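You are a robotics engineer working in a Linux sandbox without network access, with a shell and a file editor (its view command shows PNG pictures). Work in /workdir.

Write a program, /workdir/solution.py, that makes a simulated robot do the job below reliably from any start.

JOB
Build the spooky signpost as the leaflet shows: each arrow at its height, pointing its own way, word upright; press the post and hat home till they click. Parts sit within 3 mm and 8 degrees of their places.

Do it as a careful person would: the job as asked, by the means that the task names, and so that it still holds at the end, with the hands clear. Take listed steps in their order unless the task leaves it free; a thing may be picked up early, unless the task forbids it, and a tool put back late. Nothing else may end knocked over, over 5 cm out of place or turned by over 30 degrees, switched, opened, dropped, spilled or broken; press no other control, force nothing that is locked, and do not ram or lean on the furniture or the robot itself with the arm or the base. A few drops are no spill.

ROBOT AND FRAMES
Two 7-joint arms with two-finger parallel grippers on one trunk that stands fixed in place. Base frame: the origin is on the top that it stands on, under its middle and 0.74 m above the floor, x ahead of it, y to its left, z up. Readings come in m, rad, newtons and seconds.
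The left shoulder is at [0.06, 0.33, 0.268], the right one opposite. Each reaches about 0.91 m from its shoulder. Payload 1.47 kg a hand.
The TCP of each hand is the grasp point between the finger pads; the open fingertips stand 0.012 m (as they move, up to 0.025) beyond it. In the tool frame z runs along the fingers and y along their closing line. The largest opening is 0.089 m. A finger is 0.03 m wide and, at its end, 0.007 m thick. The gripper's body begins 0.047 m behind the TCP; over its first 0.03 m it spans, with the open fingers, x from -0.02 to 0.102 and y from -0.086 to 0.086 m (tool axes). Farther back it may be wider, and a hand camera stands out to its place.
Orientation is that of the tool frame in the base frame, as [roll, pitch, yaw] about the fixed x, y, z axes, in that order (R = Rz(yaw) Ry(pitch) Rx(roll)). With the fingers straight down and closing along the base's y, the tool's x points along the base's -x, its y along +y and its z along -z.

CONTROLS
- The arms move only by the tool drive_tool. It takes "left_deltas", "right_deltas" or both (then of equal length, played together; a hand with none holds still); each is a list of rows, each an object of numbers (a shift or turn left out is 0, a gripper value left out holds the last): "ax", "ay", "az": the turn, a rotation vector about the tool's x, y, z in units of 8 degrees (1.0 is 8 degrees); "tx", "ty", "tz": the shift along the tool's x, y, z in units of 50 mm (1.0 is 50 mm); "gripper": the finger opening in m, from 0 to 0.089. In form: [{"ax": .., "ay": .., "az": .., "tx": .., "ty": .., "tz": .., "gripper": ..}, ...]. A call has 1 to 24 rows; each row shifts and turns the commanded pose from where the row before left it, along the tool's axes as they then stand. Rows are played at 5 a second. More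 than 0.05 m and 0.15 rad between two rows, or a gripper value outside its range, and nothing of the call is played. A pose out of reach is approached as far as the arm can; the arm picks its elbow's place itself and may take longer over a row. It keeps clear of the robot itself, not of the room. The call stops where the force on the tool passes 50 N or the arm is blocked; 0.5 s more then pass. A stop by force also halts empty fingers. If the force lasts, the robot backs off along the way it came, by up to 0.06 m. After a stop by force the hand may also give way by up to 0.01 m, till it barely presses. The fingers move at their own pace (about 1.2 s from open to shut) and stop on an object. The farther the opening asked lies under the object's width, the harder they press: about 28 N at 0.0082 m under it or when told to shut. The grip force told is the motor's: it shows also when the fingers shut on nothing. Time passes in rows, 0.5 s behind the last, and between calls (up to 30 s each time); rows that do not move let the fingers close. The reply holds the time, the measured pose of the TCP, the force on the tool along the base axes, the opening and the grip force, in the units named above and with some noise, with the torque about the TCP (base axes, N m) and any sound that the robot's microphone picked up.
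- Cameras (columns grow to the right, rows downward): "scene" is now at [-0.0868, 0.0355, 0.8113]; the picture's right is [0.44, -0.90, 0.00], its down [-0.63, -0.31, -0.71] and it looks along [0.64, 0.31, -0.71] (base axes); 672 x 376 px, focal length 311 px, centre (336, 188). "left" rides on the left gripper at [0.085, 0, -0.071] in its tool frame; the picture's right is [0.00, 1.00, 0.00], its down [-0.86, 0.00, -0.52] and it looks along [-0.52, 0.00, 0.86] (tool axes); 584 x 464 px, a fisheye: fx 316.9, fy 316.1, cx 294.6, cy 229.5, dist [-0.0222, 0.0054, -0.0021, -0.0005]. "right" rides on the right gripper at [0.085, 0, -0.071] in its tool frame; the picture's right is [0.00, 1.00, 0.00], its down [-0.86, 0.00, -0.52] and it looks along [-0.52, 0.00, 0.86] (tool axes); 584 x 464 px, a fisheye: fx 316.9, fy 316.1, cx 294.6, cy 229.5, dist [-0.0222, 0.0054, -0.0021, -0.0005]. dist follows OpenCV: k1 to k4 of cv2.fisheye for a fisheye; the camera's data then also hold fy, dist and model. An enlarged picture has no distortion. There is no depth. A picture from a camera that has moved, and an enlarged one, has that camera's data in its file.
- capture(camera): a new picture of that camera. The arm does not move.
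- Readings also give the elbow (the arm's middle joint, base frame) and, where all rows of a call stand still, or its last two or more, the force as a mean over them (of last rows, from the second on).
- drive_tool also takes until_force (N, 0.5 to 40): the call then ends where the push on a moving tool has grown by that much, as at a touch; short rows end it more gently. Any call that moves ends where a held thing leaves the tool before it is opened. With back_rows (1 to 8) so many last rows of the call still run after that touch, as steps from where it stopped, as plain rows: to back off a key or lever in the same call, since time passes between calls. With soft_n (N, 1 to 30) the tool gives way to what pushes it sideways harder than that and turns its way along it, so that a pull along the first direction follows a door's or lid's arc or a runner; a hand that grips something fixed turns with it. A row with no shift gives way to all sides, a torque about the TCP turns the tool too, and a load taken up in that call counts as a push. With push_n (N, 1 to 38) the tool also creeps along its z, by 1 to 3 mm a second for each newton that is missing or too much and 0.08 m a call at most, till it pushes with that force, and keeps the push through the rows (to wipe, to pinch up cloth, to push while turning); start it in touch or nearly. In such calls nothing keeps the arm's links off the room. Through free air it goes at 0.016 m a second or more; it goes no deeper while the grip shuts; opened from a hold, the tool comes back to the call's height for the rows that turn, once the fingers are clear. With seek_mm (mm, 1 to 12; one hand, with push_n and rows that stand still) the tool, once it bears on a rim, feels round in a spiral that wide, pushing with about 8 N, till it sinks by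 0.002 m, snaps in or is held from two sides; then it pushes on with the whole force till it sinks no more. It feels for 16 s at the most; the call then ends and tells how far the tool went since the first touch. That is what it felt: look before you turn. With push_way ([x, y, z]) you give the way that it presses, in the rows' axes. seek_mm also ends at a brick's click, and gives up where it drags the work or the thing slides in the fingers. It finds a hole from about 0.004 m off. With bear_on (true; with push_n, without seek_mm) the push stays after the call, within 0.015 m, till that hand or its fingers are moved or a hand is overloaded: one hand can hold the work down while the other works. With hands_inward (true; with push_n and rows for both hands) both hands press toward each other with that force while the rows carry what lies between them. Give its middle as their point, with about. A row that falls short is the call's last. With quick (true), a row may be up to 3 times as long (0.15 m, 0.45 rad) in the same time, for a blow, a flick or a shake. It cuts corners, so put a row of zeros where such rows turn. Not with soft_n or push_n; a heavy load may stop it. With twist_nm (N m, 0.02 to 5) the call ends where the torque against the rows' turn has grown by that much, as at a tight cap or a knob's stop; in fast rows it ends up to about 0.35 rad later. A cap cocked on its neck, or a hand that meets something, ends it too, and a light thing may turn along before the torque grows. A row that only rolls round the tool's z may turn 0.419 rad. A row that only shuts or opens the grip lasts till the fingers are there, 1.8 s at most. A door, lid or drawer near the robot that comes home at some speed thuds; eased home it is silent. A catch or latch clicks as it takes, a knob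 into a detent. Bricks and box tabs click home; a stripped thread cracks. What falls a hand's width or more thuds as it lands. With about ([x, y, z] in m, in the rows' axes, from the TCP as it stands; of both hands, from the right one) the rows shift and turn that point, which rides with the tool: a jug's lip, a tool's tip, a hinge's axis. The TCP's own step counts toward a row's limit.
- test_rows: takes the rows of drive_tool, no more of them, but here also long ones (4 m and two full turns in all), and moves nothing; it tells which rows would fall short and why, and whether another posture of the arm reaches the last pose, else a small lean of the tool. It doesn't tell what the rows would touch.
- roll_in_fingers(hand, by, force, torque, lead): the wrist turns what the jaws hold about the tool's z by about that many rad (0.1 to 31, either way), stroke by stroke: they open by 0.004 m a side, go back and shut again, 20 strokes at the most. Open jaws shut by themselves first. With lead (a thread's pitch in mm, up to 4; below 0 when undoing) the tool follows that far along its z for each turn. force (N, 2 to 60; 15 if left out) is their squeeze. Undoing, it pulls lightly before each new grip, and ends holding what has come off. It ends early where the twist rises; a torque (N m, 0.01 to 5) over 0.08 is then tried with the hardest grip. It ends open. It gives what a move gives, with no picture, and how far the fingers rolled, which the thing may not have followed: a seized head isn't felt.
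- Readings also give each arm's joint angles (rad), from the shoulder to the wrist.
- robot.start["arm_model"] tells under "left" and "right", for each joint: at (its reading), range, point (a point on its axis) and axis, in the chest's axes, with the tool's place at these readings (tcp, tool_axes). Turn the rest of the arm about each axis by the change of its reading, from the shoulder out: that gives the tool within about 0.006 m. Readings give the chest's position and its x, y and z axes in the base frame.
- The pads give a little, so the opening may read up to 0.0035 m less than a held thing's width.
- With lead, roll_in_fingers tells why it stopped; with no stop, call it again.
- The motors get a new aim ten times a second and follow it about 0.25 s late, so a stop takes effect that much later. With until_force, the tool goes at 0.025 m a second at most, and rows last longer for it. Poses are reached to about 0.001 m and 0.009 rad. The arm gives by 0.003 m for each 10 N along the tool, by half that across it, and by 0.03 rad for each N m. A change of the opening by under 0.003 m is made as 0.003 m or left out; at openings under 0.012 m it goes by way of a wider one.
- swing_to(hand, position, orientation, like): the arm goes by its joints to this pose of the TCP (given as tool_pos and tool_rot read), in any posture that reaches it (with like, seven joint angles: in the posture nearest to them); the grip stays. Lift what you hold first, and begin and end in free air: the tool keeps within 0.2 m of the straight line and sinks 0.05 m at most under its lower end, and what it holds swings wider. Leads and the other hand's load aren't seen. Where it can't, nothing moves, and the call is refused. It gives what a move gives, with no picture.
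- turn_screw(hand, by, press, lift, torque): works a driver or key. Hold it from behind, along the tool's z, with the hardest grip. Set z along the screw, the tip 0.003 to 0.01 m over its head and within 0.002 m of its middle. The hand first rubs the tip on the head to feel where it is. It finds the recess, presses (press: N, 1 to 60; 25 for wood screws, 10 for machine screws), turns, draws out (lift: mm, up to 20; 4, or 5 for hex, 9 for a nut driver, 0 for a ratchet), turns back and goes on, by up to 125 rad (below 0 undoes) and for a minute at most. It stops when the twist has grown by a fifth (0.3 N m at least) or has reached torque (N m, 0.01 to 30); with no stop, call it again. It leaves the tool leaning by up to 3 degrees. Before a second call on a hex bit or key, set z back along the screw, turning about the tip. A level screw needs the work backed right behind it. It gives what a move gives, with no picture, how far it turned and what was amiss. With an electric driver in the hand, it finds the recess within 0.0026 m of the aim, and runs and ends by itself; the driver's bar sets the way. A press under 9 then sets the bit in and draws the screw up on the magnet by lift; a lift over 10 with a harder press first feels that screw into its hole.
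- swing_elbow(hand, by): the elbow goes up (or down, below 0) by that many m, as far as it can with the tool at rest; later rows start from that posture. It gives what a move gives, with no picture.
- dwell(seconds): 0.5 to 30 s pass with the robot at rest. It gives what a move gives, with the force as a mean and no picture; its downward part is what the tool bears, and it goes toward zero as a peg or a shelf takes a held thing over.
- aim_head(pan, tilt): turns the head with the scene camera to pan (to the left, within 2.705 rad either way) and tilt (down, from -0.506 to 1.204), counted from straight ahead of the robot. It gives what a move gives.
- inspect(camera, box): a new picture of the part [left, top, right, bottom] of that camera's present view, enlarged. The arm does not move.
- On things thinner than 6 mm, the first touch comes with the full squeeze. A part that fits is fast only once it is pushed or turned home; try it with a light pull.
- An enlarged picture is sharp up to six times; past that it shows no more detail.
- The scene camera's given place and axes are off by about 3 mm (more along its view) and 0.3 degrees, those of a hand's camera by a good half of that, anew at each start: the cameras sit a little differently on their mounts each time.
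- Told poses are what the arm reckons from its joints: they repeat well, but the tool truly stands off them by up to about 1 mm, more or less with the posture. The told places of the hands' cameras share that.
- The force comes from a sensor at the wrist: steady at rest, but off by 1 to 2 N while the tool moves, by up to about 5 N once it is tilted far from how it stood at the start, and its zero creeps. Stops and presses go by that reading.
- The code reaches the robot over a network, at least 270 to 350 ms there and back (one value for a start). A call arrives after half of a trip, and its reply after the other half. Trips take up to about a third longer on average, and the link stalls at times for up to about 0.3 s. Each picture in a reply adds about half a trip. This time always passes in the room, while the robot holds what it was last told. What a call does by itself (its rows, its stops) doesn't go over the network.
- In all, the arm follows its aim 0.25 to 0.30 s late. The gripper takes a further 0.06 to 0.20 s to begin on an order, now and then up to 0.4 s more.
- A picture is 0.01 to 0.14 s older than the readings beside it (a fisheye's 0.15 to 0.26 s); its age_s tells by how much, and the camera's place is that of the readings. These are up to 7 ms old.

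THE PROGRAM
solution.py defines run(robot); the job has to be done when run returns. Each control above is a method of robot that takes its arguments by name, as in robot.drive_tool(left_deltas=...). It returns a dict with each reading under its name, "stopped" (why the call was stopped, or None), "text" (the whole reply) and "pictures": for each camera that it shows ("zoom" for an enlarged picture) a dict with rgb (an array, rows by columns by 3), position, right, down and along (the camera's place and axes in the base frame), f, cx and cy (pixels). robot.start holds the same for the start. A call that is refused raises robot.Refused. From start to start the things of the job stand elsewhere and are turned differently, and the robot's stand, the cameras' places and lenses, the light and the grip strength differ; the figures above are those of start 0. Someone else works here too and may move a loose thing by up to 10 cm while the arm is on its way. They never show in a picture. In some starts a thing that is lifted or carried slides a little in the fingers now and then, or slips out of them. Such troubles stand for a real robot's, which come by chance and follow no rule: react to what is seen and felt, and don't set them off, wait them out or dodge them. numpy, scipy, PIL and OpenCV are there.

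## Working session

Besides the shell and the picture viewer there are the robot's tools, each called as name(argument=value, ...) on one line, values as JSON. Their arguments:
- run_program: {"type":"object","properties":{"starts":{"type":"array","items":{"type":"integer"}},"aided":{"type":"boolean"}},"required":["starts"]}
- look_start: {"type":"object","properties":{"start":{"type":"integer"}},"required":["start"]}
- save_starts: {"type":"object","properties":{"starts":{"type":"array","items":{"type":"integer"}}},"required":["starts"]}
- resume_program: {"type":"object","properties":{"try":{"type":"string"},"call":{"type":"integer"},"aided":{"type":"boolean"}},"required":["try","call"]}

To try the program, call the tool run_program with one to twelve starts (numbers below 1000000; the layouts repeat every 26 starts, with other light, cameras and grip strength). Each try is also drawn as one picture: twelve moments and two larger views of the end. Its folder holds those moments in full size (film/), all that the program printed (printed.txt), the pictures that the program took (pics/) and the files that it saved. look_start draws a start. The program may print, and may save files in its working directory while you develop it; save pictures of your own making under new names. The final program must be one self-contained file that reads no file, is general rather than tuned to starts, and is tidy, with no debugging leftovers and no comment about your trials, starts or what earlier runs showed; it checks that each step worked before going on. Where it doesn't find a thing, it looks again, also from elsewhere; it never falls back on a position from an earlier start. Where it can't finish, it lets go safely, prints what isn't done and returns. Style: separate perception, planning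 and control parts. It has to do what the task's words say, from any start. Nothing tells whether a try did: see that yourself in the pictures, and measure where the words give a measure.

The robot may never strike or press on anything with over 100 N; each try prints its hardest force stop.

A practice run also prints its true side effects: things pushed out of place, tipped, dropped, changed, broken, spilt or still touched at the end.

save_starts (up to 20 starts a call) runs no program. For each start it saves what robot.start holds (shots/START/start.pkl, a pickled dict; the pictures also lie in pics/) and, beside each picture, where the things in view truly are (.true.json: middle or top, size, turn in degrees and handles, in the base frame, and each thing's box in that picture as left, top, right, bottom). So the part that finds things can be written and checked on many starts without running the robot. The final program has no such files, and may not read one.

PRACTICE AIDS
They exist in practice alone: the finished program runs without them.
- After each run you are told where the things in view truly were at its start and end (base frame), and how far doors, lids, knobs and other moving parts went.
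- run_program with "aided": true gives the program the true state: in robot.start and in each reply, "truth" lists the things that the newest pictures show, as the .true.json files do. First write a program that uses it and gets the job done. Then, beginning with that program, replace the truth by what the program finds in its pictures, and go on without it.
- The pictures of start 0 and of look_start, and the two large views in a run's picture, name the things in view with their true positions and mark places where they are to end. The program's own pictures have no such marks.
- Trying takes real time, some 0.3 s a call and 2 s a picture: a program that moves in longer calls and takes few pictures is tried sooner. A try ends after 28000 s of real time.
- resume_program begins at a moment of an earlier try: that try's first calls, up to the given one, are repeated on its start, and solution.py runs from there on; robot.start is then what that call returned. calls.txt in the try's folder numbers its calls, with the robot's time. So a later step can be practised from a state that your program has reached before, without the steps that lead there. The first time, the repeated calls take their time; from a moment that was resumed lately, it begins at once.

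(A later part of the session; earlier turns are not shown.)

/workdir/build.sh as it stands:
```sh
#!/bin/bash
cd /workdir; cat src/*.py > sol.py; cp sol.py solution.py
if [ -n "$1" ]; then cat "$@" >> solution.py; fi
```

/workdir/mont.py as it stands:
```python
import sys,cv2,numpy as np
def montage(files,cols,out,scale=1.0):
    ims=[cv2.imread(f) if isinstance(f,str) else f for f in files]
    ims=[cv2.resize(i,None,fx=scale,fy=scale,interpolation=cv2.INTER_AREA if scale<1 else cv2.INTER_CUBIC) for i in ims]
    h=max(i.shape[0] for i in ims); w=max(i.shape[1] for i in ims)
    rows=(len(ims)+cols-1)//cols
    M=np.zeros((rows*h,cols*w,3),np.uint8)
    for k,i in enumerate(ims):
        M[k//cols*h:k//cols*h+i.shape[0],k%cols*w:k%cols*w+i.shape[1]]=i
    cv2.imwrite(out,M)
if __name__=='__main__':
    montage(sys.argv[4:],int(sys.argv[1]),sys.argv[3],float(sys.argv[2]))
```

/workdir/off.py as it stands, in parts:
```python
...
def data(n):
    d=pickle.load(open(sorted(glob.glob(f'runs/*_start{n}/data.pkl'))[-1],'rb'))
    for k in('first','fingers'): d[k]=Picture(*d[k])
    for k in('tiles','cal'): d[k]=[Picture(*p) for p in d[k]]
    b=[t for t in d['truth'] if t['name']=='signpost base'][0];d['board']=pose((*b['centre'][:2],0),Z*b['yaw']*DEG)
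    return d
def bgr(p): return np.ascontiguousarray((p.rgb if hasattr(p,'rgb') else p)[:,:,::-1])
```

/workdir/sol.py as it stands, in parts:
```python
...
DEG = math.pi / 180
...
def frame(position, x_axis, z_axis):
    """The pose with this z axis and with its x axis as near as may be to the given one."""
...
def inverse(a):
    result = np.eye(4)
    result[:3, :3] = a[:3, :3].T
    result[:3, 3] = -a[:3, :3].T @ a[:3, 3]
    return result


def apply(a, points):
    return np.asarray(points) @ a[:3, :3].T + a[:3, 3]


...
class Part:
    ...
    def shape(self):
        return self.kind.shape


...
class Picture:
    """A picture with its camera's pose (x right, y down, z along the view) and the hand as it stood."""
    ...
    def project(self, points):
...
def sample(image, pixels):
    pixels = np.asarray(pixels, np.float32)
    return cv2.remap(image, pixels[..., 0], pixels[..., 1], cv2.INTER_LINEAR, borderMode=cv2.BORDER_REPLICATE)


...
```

View /workdir/v/a.png

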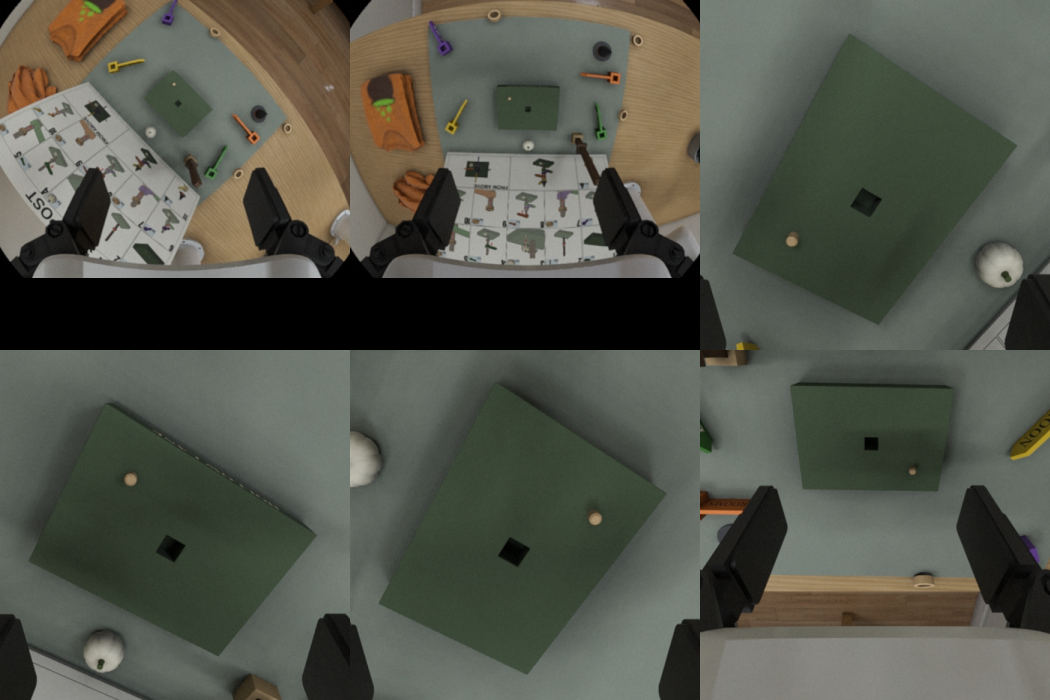

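View /workdir/v/b.png

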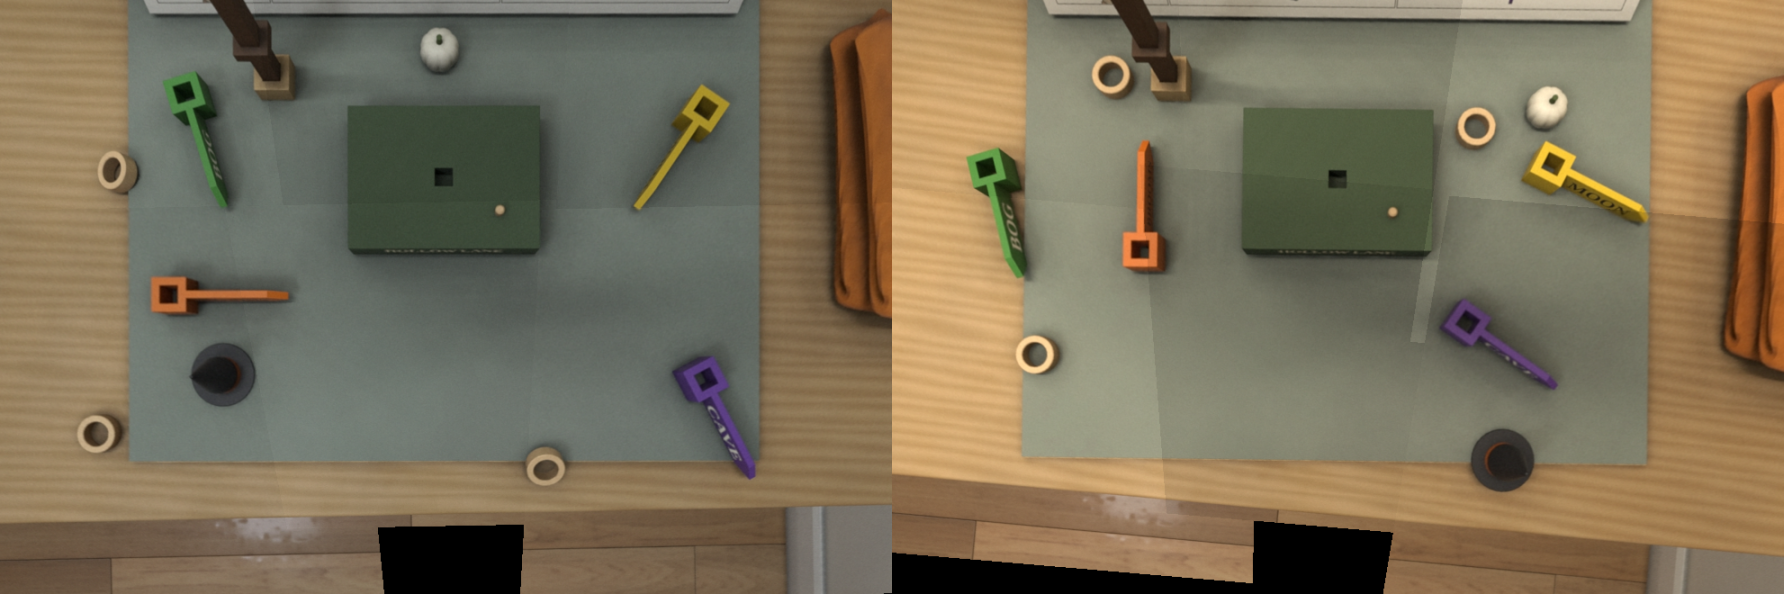

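run_program(starts=[30,31,32,33,42,43,48,50], aided=true)

```text
start 30: the program ran to its end; ended at 42 s after 28 calls; force stops 0; side effects: none; picture: runs/013_start30/film.png
truly, at the start (base frame, m): signpost base middle [0.527, 0.432, 0.021], turned 43.0 degrees; ghost pumpkin middle [0.757, 0.433, 0.019], turned 170.0 degrees; arrow sign middle [0.4, 0.248, 0.018], turned 19.0 degrees; spacer ring middle [0.721, 0.332, 0.009], turned 151.0 degrees; arrow sign middle [0.684, 0.375, 0.016], turned -122.0 degrees; spacer ring middle [0.46, 0.341, 0.011], turned -155.0 degrees; arrow sign middle [0.503, 0.223, 0.016], turned -33.0 degrees; spacer ring middle [0.463, 0.486, 0.011], turned -26.0 degrees; arrow sign middle [0.652, 0.541, 0.016], turned -134.0 degrees; square post middle [0.388, 0.405, 0.095], turned 43.0 degrees; witch hat middle [0.594, 0.309, 0.032], turned 165.0 degrees; spooky signpost leaflet middle [0.378, 0.592, 0.139], turned 43.0 degrees; spooky signpost kit board middle [0.486, 0.476, 0.011], turned 43.0 degrees
truly, at the end (base frame, m): signpost base middle [0.527, 0.432, 0.021], turned 43.0 degrees; ghost pumpkin middle [0.757, 0.433, 0.019], turned 170.0 degrees; arrow sign middle [0.4, 0.248, 0.018], turned 19.0 degrees; spacer ring middle [0.721, 0.332, 0.009], turned 151.0 degrees; arrow sign middle [0.684, 0.375, 0.016], turned -122.0 degrees; spacer ring middle [0.46, 0.341, 0.011], turned -155.0 degrees; arrow sign middle [0.503, 0.223, 0.016], turned -33.0 degrees; spacer ring middle [0.463, 0.486, 0.011], turned -26.0 degrees; arrow sign middle [0.652, 0.541, 0.016], turned -134.0 degrees; square post middle [0.388, 0.405, 0.095], turned 43.0 degrees; witch hat middle [0.594, 0.309, 0.032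], turned 165.0 degrees; spooky signpost kit board middle [0.486, 0.476, 0.011], turned 43.0 degrees; spooky signpost leaflet middle [0.378, 0.592, 0.139], turned 43.0 degrees; folded orange t-shirt middle [0.822, 0.688, 0.01], turned 44.0 degrees; folded orange t-shirt middle [0.832, 0.684, 0.031], turned 46.0 degrees

start 31: the program ran to its end; ended at 41 s after 28 calls; force stops 0; side effects: none; picture: runs/013_start31/film.png
truly, at the start (base frame, m): signpost base middle [0.536, 0.421, 0.021], turned 44.0 degrees; ghost pumpkin middle [0.663, 0.438, 0.019], turned 50.0 degrees; arrow sign middle [0.429, 0.276, 0.016], turned 64.0 degrees; spacer ring middle [0.502, 0.182, 0.011], turned 174.0 degrees; arrow sign middle [0.734, 0.483, 0.016], turned -50.0 degrees; spacer ring middle [0.689, 0.281, 0.009], turned -115.0 degrees; arrow sign middle [0.557, 0.166, 0.016], turned 39.0 degrees; spacer ring middle [0.809, 0.401, 0.009], turned -123.0 degrees; arrow sign middle [0.647, 0.521, 0.016], turned 44.0 degrees; square post middle [0.398, 0.391, 0.095], turned 44.0 degrees; witch hat middle [0.668, 0.362, 0.032], turned 61.0 degrees; spooky signpost leaflet middle [0.384, 0.578, 0.139], turned 44.0 degrees; spooky signpost kit board middle [0.495, 0.464, 0.011], turned 44.0 degrees
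truly, at the end (base frame, m): signpost base middle [0.536, 0.421, 0.021], turned 44.0 degrees; ghost pumpkin middle [0.663, 0.438, 0.019], turned 50.0 degrees; arrow sign middle [0.429, 0.276, 0.016], turned 64.0 degrees; spacer ring middle [0.502, 0.182, 0.011], turned 174.0 degrees; arrow sign middle [0.734, 0.483, 0.016], turned -50.0 degrees; spacer ring middle [0.689, 0.281, 0.009], turned -115.0 degrees; arrow sign middle [0.557, 0.166, 0.016], turned 39.0 degrees; spacer ring middle [0.809, 0.401, 0.009], turned -123.0 degrees; arrow sign middle [0.647, 0.521, 0.016], turned 44.0 degrees; square post middle [0.398, 0.391, 0.095], turned 44.0 degrees; witch hat middle [0.668, 0.362, 0.032], turned 61.0 degrees; spooky signpost kit board middle [0.495, 0.464, 0.011], turned 44.0 degrees; spooky signpost leaflet middle [0.384, 0.578, 0.139], turned 44.0 degrees; folded orange t-shirt middle [0.822, 0.688, 0.01], turned 44.0 degrees; folded orange t-shirt middle [0.832, 0.684, 0.031], turned 46.0 degrees

start 32: the program ran to its end; ended at 43 s after 28 calls; force stops 0; side effects: none; picture: runs/013_start32/film.png
truly, at the start (base frame, m): signpost base middle [0.547, 0.435, 0.021], turned 45.0 degrees; ghost pumpkin middle [0.595, 0.549, 0.019], turned -75.0 degrees; arrow sign middle [0.444, 0.317, 0.016], turned 45.0 degrees; spacer ring middle [0.519, 0.144, 0.011], turned -150.0 degrees; arrow sign middle [0.745, 0.463, 0.016], turned 151.0 degrees; spacer ring middle [0.518, 0.256, 0.011], turned -176.0 degrees; arrow sign middle [0.479, 0.287, 0.016], turned 45.0 degrees; spacer ring middle [0.657, 0.431, 0.011], turned 139.0 degrees; arrow sign middle [0.657, 0.514, 0.016], turned -150.0 degrees; square post middle [0.409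, 0.403, 0.095], turned 45.0 degrees; witch hat middle [0.633, 0.354, 0.032], turned 129.0 degrees; spooky signpost leaflet middle [0.391, 0.589, 0.139], turned 45.0 degrees; spooky signpost kit board middle [0.504, 0.477, 0.011], turned 45.0 degrees
truly, at the end (base frame, m): signpost base middle [0.547, 0.435, 0.021], turned 45.0 degrees; ghost pumpkin middle [0.595, 0.549, 0.019], turned -75.0 degrees; arrow sign middle [0.444, 0.317, 0.016], turned 45.0 degrees; spacer ring middle [0.519, 0.144, 0.011], turned -150.0 degrees; arrow sign middle [0.745, 0.463, 0.016], turned 151.0 degrees; spacer ring middle [0.518, 0.256, 0.011], turned -176.0 degrees; arrow sign middle [0.479, 0.287, 0.016], turned 45.0 degrees; spacer ring middle [0.657, 0.431, 0.011], turned 139.0 degrees; arrow sign middle [0.657, 0.514, 0.016], turned -150.0 degrees; square post middle [0.409, 0.403, 0.095], turned 45.0 degrees; witch hat middle [0.633, 0.354, 0.032], turned 129.0 degrees; spooky signpost kit board middle [0.504, 0.477, 0.011], turned 45.0 degrees; spooky signpost leaflet middle [0.391, 0.589, 0.139], turned 45.0 degrees; folded orange t-shirt middle [0.822, 0.688, 0.01], turned 44.0 degrees; folded orange t-shirt middle [0.832, 0.684, 0.031], turned 46.0 degrees

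start 33: the program ran to its end; ended at 43 s after 28 calls; force stops 0; side effects: none; picture: runs/013_start33/film.png
truly, at the start (base frame, m): signpost base middle [0.527, 0.44, 0.021], turned 42.0 degrees; ghost pumpkin middle [0.328, 0.338, 0.019], turned -77.0 degrees; arrow sign middle [0.418, 0.329, 0.016], turned 42.0 degrees; spacer ring middle [0.543, 0.271, 0.011], turned 153.0 degrees; arrow sign middle [0.744, 0.387, 0.016], turned -74.0 degrees; spacer ring middle [0.389, 0.238, 0.009], turned -101.0 degrees; arrow sign middle [0.48, 0.205, 0.016], turned 162.0 degrees; spacer ring middle [0.69, 0.305, 0.008], turned -107.0 degrees; arrow sign middle [0.675, 0.58, 0.016], turned 141.0 degrees; square post middle [0.388, 0.416, 0.095], turned 42.0 degrees; witch hat middle [0.623, 0.292, 0.032], turned -50.0 degrees; spooky signpost leaflet middle [0.381, 0.603, 0.139], turned 42.0 degrees; spooky signpost kit board middle [0.487, 0.485, 0.011], turned 42.0 degrees
truly, at the end (base frame, m): signpost base middle [0.527, 0.44, 0.021], turned 42.0 degrees; ghost pumpkin middle [0.328, 0.338, 0.019], turned -77.0 degrees; arrow sign middle [0.418, 0.329, 0.016], turned 42.0 degrees; spacer ring middle [0.543, 0.271, 0.011], turned 153.0 degrees; arrow sign middle [0.744, 0.387, 0.016], turned -74.0 degrees; spacer ring middle [0.389, 0.238, 0.009], turned -101.0 degrees; arrow sign middle [0.48, 0.205, 0.016], turned 162.0 degrees; spacer ring middle [0.69, 0.305, 0.008], turned -107.0 degrees; arrow sign middle [0.675, 0.58, 0.016], turned 141.0 degrees; square post middle [0.388, 0.416, 0.095], turned 42.0 degrees; witch hat middle [0.623, 0.292, 0.032], turned -50.0 degrees; spooky signpost kit board middle [0.487, 0.485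, 0.011], turned 42.0 degrees; spooky signpost leaflet middle [0.381, 0.603, 0.139], turned 42.0 degrees; folded orange t-shirt middle [0.822, 0.688, 0.01], turned 44.0 degrees; folded orange t-shirt middle [0.832, 0.684, 0.031], turned 46.0 degrees

start 42: the program ran to its end; ended at 41 s after 28 calls; force stops 0; side effects: none; picture: runs/013_start42/film.png
truly, at the start (base frame, m): signpost base middle [0.569, 0.405, 0.021], turned 45.0 degrees; ghost pumpkin middle [0.701, 0.393, 0.019], turned 128.0 degrees; arrow sign middle [0.431, 0.256, 0.016], turned -30.0 degrees; spacer ring middle [0.633, 0.34, 0.011], turned -37.0 degrees; arrow sign middle [0.743, 0.463, 0.016], turned -49.0 degrees; spacer ring middle [0.506, 0.131, 0.008], turned -121.0 degrees; arrow sign middle [0.516, 0.238, 0.016], turned 45.0 degrees; spacer ring middle [0.839, 0.409, 0.011], turned 109.0 degrees; arrow sign middle [0.65, 0.542, 0.016], turned 10.0 degrees; square post middle [0.431, 0.373, 0.095], turned 45.0 degrees; witch hat middle [0.669, 0.21, 0.03], turned -133.0 degrees; spooky signpost leaflet middle [0.414, 0.559, 0.139], turned 45.0 degrees; spooky signpost kit board middle [0.527, 0.447, 0.011], turned 45.0 degrees
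truly, at the end (base frame, m): signpost base middle [0.569, 0.405, 0.021], turned 45.0 degrees; ghost pumpkin middle [0.701, 0.393, 0.019], turned 128.0 degrees; arrow sign middle [0.431, 0.256, 0.016], turned -30.0 degrees; spacer ring middle [0.633, 0.34, 0.011], turned -37.0 degrees; arrow sign middle [0.743, 0.463, 0.016], turned -49.0 degrees; spacer ring middle [0.506, 0.131, 0.008], turned -121.0 degrees; arrow sign middle [0.516, 0.238, 0.016], turned 45.0 degrees; spacer ring middle [0.839, 0.409, 0.011], turned 109.0 degrees; arrow sign middle [0.65, 0.542, 0.016], turned 10.0 degrees; square post middle [0.431, 0.373, 0.095], turned 45.0 degrees; witch hat middle [0.669, 0.21, 0.03], turned -133.0 degrees; spooky signpost kit board middle [0.527, 0.447, 0.011], turned 45.0 degrees; spooky signpost leaflet middle [0.414, 0.559, 0.139], turned 45.0 degrees; folded orange t-shirt middle [0.832, 0.684, 0.031], turned 46.0 degrees; folded orange t-shirt middle [0.822, 0.688, 0.01], turned 44.0 degrees

start 43: the program ran to its end; ended at 44 s after 28 calls; force stops 0; side effects: none; picture: runs/013_start43/film.png
truly, at the start (base frame, m): signpost base middle [0.565, 0.414, 0.021], turned 44.0 degrees; ghost pumpkin middle [0.619, 0.328, 0.019], turned 130.0 degrees; arrow sign middle [0.412, 0.296, 0.016], turned -59.0 degrees; spacer ring middle [0.542, 0.265, 0.011], turned 180.0 degrees; arrow sign middle [0.811, 0.414, 0.016], turned 125.0 degrees; spacer ring middle [0.631, 0.279, 0.011], turned 56.0 degrees; arrow sign middle [0.498, 0.164, 0.016], turned -59.0 degrees; spacer ring middle [0.64, 0.213, 0.011], turned 18.0 degrees; arrow sign middle [0.697, 0.527, 0.016], turned 157.0 degrees; square post middle [0.427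, 0.384, 0.095], turned 44.0 degrees; witch hat middle [0.699, 0.251, 0.03], turned -99.0 degrees; spooky signpost leaflet middle [0.412, 0.571, 0.139], turned 44.0 degrees; spooky signpost kit board middle [0.523, 0.457, 0.011], turned 44.0 degrees
truly, at the end (base frame, m): signpost base middle [0.565, 0.414, 0.021], turned 44.0 degrees; ghost pumpkin middle [0.619, 0.328, 0.019], turned 130.0 degrees; arrow sign middle [0.412, 0.296, 0.016], turned -59.0 degrees; spacer ring middle [0.542, 0.265, 0.011], turned 180.0 degrees; arrow sign middle [0.811, 0.414, 0.016], turned 125.0 degrees; spacer ring middle [0.631, 0.279, 0.011], turned 56.0 degrees; arrow sign middle [0.498, 0.164, 0.016], turned -59.0 degrees; spacer ring middle [0.64, 0.213, 0.011], turned 18.0 degrees; arrow sign middle [0.697, 0.527, 0.016], turned 157.0 degrees; square post middle [0.427, 0.384, 0.095], turned 44.0 degrees; witch hat middle [0.699, 0.251, 0.03], turned -99.0 degrees; spooky signpost kit board middle [0.523, 0.457, 0.011], turned 44.0 degrees; spooky signpost leaflet middle [0.412, 0.571, 0.139], turned 44.0 degrees; folded orange t-shirt middle [0.822, 0.688, 0.01], turned 44.0 degrees; folded orange t-shirt middle [0.832, 0.684, 0.031], turned 46.0 degrees

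start 48: the program ran to its end; ended at 41 s after 28 calls; force stops 0; side effects: none; picture: runs/013_start48/film.png
truly, at the start (base frame, m): signpost base middle [0.566, 0.395, 0.021], turned 47.0 degrees; ghost pumpkin middle [0.378, 0.323, 0.019], turned 101.0 degrees; arrow sign middle [0.425, 0.195, 0.016], turned -135.0 degrees; spacer ring middle [0.485, 0.441, 0.011], turned -17.0 degrees; arrow sign middle [0.799, 0.431, 0.016], turned 106.0 degrees; spacer ring middle [0.768, 0.345, 0.011], turned 119.0 degrees; arrow sign middle [0.491, 0.153, 0.017], turned 11.0 degrees; spacer ring middle [0.51, 0.32, 0.011], turned 49.0 degrees; arrow sign middle [0.712, 0.502, 0.016], turned -24.0 degrees; square post middle [0.429, 0.359, 0.095], turned 47.0 degrees; witch hat middle [0.744, 0.283, 0.031], turned -127.0 degrees; spooky signpost leaflet middle [0.407, 0.545, 0.139], turned 47.0 degrees; spooky signpost kit board middle [0.522, 0.436, 0.011], turned 47.0 degrees
truly, at the end (base frame, m): signpost base middle [0.566, 0.395, 0.021], turned 47.0 degrees; ghost pumpkin middle [0.378, 0.323, 0.019], turned 101.0 degrees; arrow sign middle [0.425, 0.195, 0.016], turned -135.0 degrees; spacer ring middle [0.485, 0.441, 0.011], turned -17.0 degrees; arrow sign middle [0.799, 0.431, 0.016], turned 106.0 degrees; spacer ring middle [0.768, 0.345, 0.011], turned 119.0 degrees; arrow sign middle [0.491, 0.153, 0.017], turned 11.0 degrees; spacer ring middle [0.51, 0.32, 0.011], turned 49.0 degrees; arrow sign middle [0.712, 0.502, 0.016], turned -24.0 degrees; square post middle [0.429, 0.359, 0.095], turned 47.0 degrees; witch hat middle [0.744, 0.283, 0.031], turned -127.0 degrees; spooky signpost kit board middle [0.522, 0.436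, 0.011], turned 47.0 degrees; spooky signpost leaflet middle [0.407, 0.545, 0.139], turned 47.0 degrees; folded orange t-shirt middle [0.823, 0.688, 0.01], turned 44.0 degrees; folded orange t-shirt middle [0.832, 0.684, 0.031], turned 46.0 degrees

start 50: the program ran to its end; ended at 43 s after 28 calls; force stops 0; side effects: none; picture: runs/013_start50/film.png
truly, at the start (base frame, m): signpost base middle [0.527, 0.399, 0.021], turned 55.0 degrees; ghost pumpkin middle [0.367, 0.276, 0.019], turned 176.0 degrees; arrow sign middle [0.445, 0.266, 0.016], turned 55.0 degrees; spacer ring middle [0.59, 0.321, 0.011], turned -137.0 degrees; arrow sign middle [0.744, 0.452, 0.016], turned 85.0 degrees; spacer ring middle [0.586, 0.254, 0.011], turned -12.0 degrees; arrow sign middle [0.502, 0.225, 0.016], turned 55.0 degrees; spacer ring middle [0.648, 0.462, 0.011], turned 101.0 degrees; arrow sign middle [0.585, 0.52, 0.016], turned -172.0 degrees; square post middle [0.396, 0.345, 0.095], turned 55.0 degrees; witch hat middle [0.693, 0.327, 0.032], turned 79.0 degrees; spooky signpost leaflet middle [0.349, 0.526, 0.139], turned 55.0 degrees; spooky signpost kit board middle [0.478, 0.434, 0.011], turned 55.0 degrees
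truly, at the end (base frame, m): signpost base middle [0.527, 0.399, 0.021], turned 55.0 degrees; ghost pumpkin middle [0.367, 0.276, 0.019], turned 176.0 degrees; arrow sign middle [0.445, 0.266, 0.016], turned 55.0 degrees; spacer ring middle [0.59, 0.321, 0.011], turned -137.0 degrees; arrow sign middle [0.744, 0.452, 0.016], turned 85.0 degrees; spacer ring middle [0.586, 0.254, 0.011], turned -12.0 degrees; arrow sign middle [0.502, 0.225, 0.016], turned 55.0 degrees; spacer ring middle [0.648, 0.462, 0.011], turned 101.0 degrees; arrow sign middle [0.585, 0.52, 0.016], turned -172.0 degrees; square post middle [0.396, 0.345, 0.095], turned 55.0 degrees; witch hat middle [0.693, 0.327, 0.032], turned 79.0 degrees; spooky signpost kit board middle [0.478, 0.434, 0.011], turned 55.0 degrees; spooky signpost leaflet middle [0.349, 0.526, 0.139], turned 55.0 degrees; folded orange t-shirt middle [0.822, 0.688, 0.01], turned 44.0 degrees; folded orange t-shirt middle [0.832, 0.684, 0.031], turned 46.0 degrees
```

```bash
cd /workdir && cat > src/40_survey.py <<'E'


def from_above(pictures, place, low, high, sharpness=1500):
    """Pictures from one viewpoint merged into one that looks straight down on a rectangle in a pose's frame.

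    Later pictures cover earlier ones and take over the first one's exposure. Sharpness is in pixels to the metre.
    """
    last = pictures[-1]
    eye = apply(inverse(place), last.eye)
    lens = {'f': sharpness * eye[2], 'cx': (eye[0] - low[0]) * sharpness, 'cy': (high[1] - eye[1]) * sharpness}
    xs, ys = np.meshgrid(np.arange(low[0], high[0], 1 / sharpness), np.arange(high[1], low[1], -1 / sharpness))
    points = apply(place, np.stack([xs, ys, np.zeros_like(xs)], -1))
    first = merged = sample(pictures[0].rgb, pictures[0].project(points)).astype(np.float32)
    for picture in pictures[1:]:
        pixels = picture.project(points)
        share = np.clip(np.minimum(pixels, np.array(picture.rgb.shape[1::-1]) - pixels).min(-1) / 25 - 0.1, 0, 1)
        if share.max() == 1:
            tile = sample(picture.rgb, pixels).astype(np.float32)
            tile *= np.median((first[share == 1] + 1) / (tile[share == 1] + 1), 0)
            merged = merged + (tile - merged) * share[..., None]
    return Picture(merged.clip(0, 255).astype(np.uint8), frame(last.eye, place[:3, 0], -Z), lens, last.tool, last.opening)
E
./build.sh; cat > col.py <<'E'
from off import *
S=[26,27,28,29,30,31,32,33,42,43,48,50]
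st={};ims=[]
for n in S:
    d=data(n);m=from_above(d['tiles'],d['board'],(-.33,-.3),(.33,.14));ims.append(bgr(m))
    L=np.log(cv2.GaussianBlur(m.rgb.astype(np.float32),(0,0),.8)+4)
    def at(P): 
        P=np.array(P).reshape(1,-1,3);return np.median(sample(L,m.project(P))[0],0)
    g=np.stack(np.meshgrid(np.linspace(-.22,.22,30),np.linspace(-.19,.11,30),[.006]),-1).reshape(-1,3)
    mat=at(apply(d['board'],g))
    def f(c): c=c-mat;return [c[0]-c[1],c[2]-c[1],c.mean()]
    st.setdefault('matrgb',[]).append(np.exp(mat))
    st.setdefault('wood',[]).append(f(at(apply(d['board'],[(-.29,v,0) for v in np.linspace(-.15,.1,20)]))))
    st.setdefault('base',[]).append(f(at(apply(d['board'],[(u,.02,.028) for u in np.linspace(-.05,.05,20)]))))
    st.setdefault('matlo',[]).append(np.percentile([f(c) for c in sample(L,m.project(apply(d['board'],g))[None])[0]],22,axis=0))
    seen=set()
    for t in d['truth']:
        c=np.array(t['centre']);a=np.linspace(0,6.28,16);circ=np.c_[np.cos(a),np.sin(a),0*a]
        if t['name']=='arrow sign':
            best=max((np.ptp(f(at(c+s*.034*np.array([np.cos(t['yaw']*DEG),np.sin(t['yaw']*DEG),0])+Z*.01+circ*.0095))[:2]+[0]),s) for s in(-1,1))[1]
            v=f(at(c+best*.034*np.array([np.cos(t['yaw']*DEG),np.sin(t['yaw']*DEG),0])+Z*.01+circ*.0095))
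            k='purple' if v[1]>.2 else 'green' if v[0]<-.1 else 'orange' if v[0]>.5 else 'yellow'
        elif t['name']=='spacer ring':k='ring';v=f(at(c+Z*.005+circ*.0112))
        elif t['name']=='witch hat':k='hat';v=f(at(c-Z*.024+circ*.019));st.setdefault('cone',[]).append(f(at(c+circ*.004)))
        elif t['name']=='ghost pumpkin':k='pump';v=f(at(c+Z*.004+circ*.008))
        elif t['name']=='square post':k='post';v=f(at([c-Z*z for z in np.linspace(.02,.06,9)]))
        else: continue
        st.setdefault(k,[]).append(v)
for k,v in st.items(): v=np.array(v);print(k,len(v),np.median(v,0),v.min(0),v.max(0))
montage(ims,4,'v/a.png',.48)
E
python3 col.py
```

```text
matrgb 12 [118.28 121.22 105.68] [95.42 92.36 80.15] [130.33 131.59 116.7 ]
wood 12 [ 0.22 -0.22  0.24] [ 0.22 -0.24  0.21] [ 0.23 -0.2   0.3 ]
base 12 [-0.11 -0.18 -0.42] [-0.12 -0.2  -0.44] [-0.1  -0.16 -0.38]
matlo 12 [-0.01 -0.01 -0.2 ] [-0.01 -0.01 -0.23] [-0.   -0.   -0.16]
pump 12 [ 0.08 -0.    0.49] [ 0.07 -0.02  0.34] [0.08 0.02 0.59]
green 12 [-0.42 -0.52 -0.14] [-0.5  -0.65 -0.48] [-0.38 -0.46 -0.08]
ring 36 [ 0.2  -0.17  0.23] [ 0.01 -0.24 -0.65] [ 0.25 -0.    0.51]
purple 12 [ 0.4   0.74 -0.14] [ 0.3   0.53 -0.31] [ 0.44  0.81 -0.04]
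orange 11 [ 0.57 -0.5   0.08] [ 0.53 -0.69 -0.06] [ 0.64 -0.44  0.16]
yellow 13 [ 0.21 -1.06  0.05] [ 0.19 -1.14 -0.05] [ 0.37 -0.59  0.12]
post 12 [ 0.33 -0.23 -1.15] [ 0.31 -0.31 -1.27] [ 0.38 -0.19 -0.91]
cone 12 [ 0.08  0.05 -1.15] [ 0.02  0.02 -1.33] [ 0.1   0.09 -1.03]
hat 12 [ 0.06  0.1  -0.58] [ 0.05 -0.12 -0.83] [ 0.42  0.11 -0.36]
```

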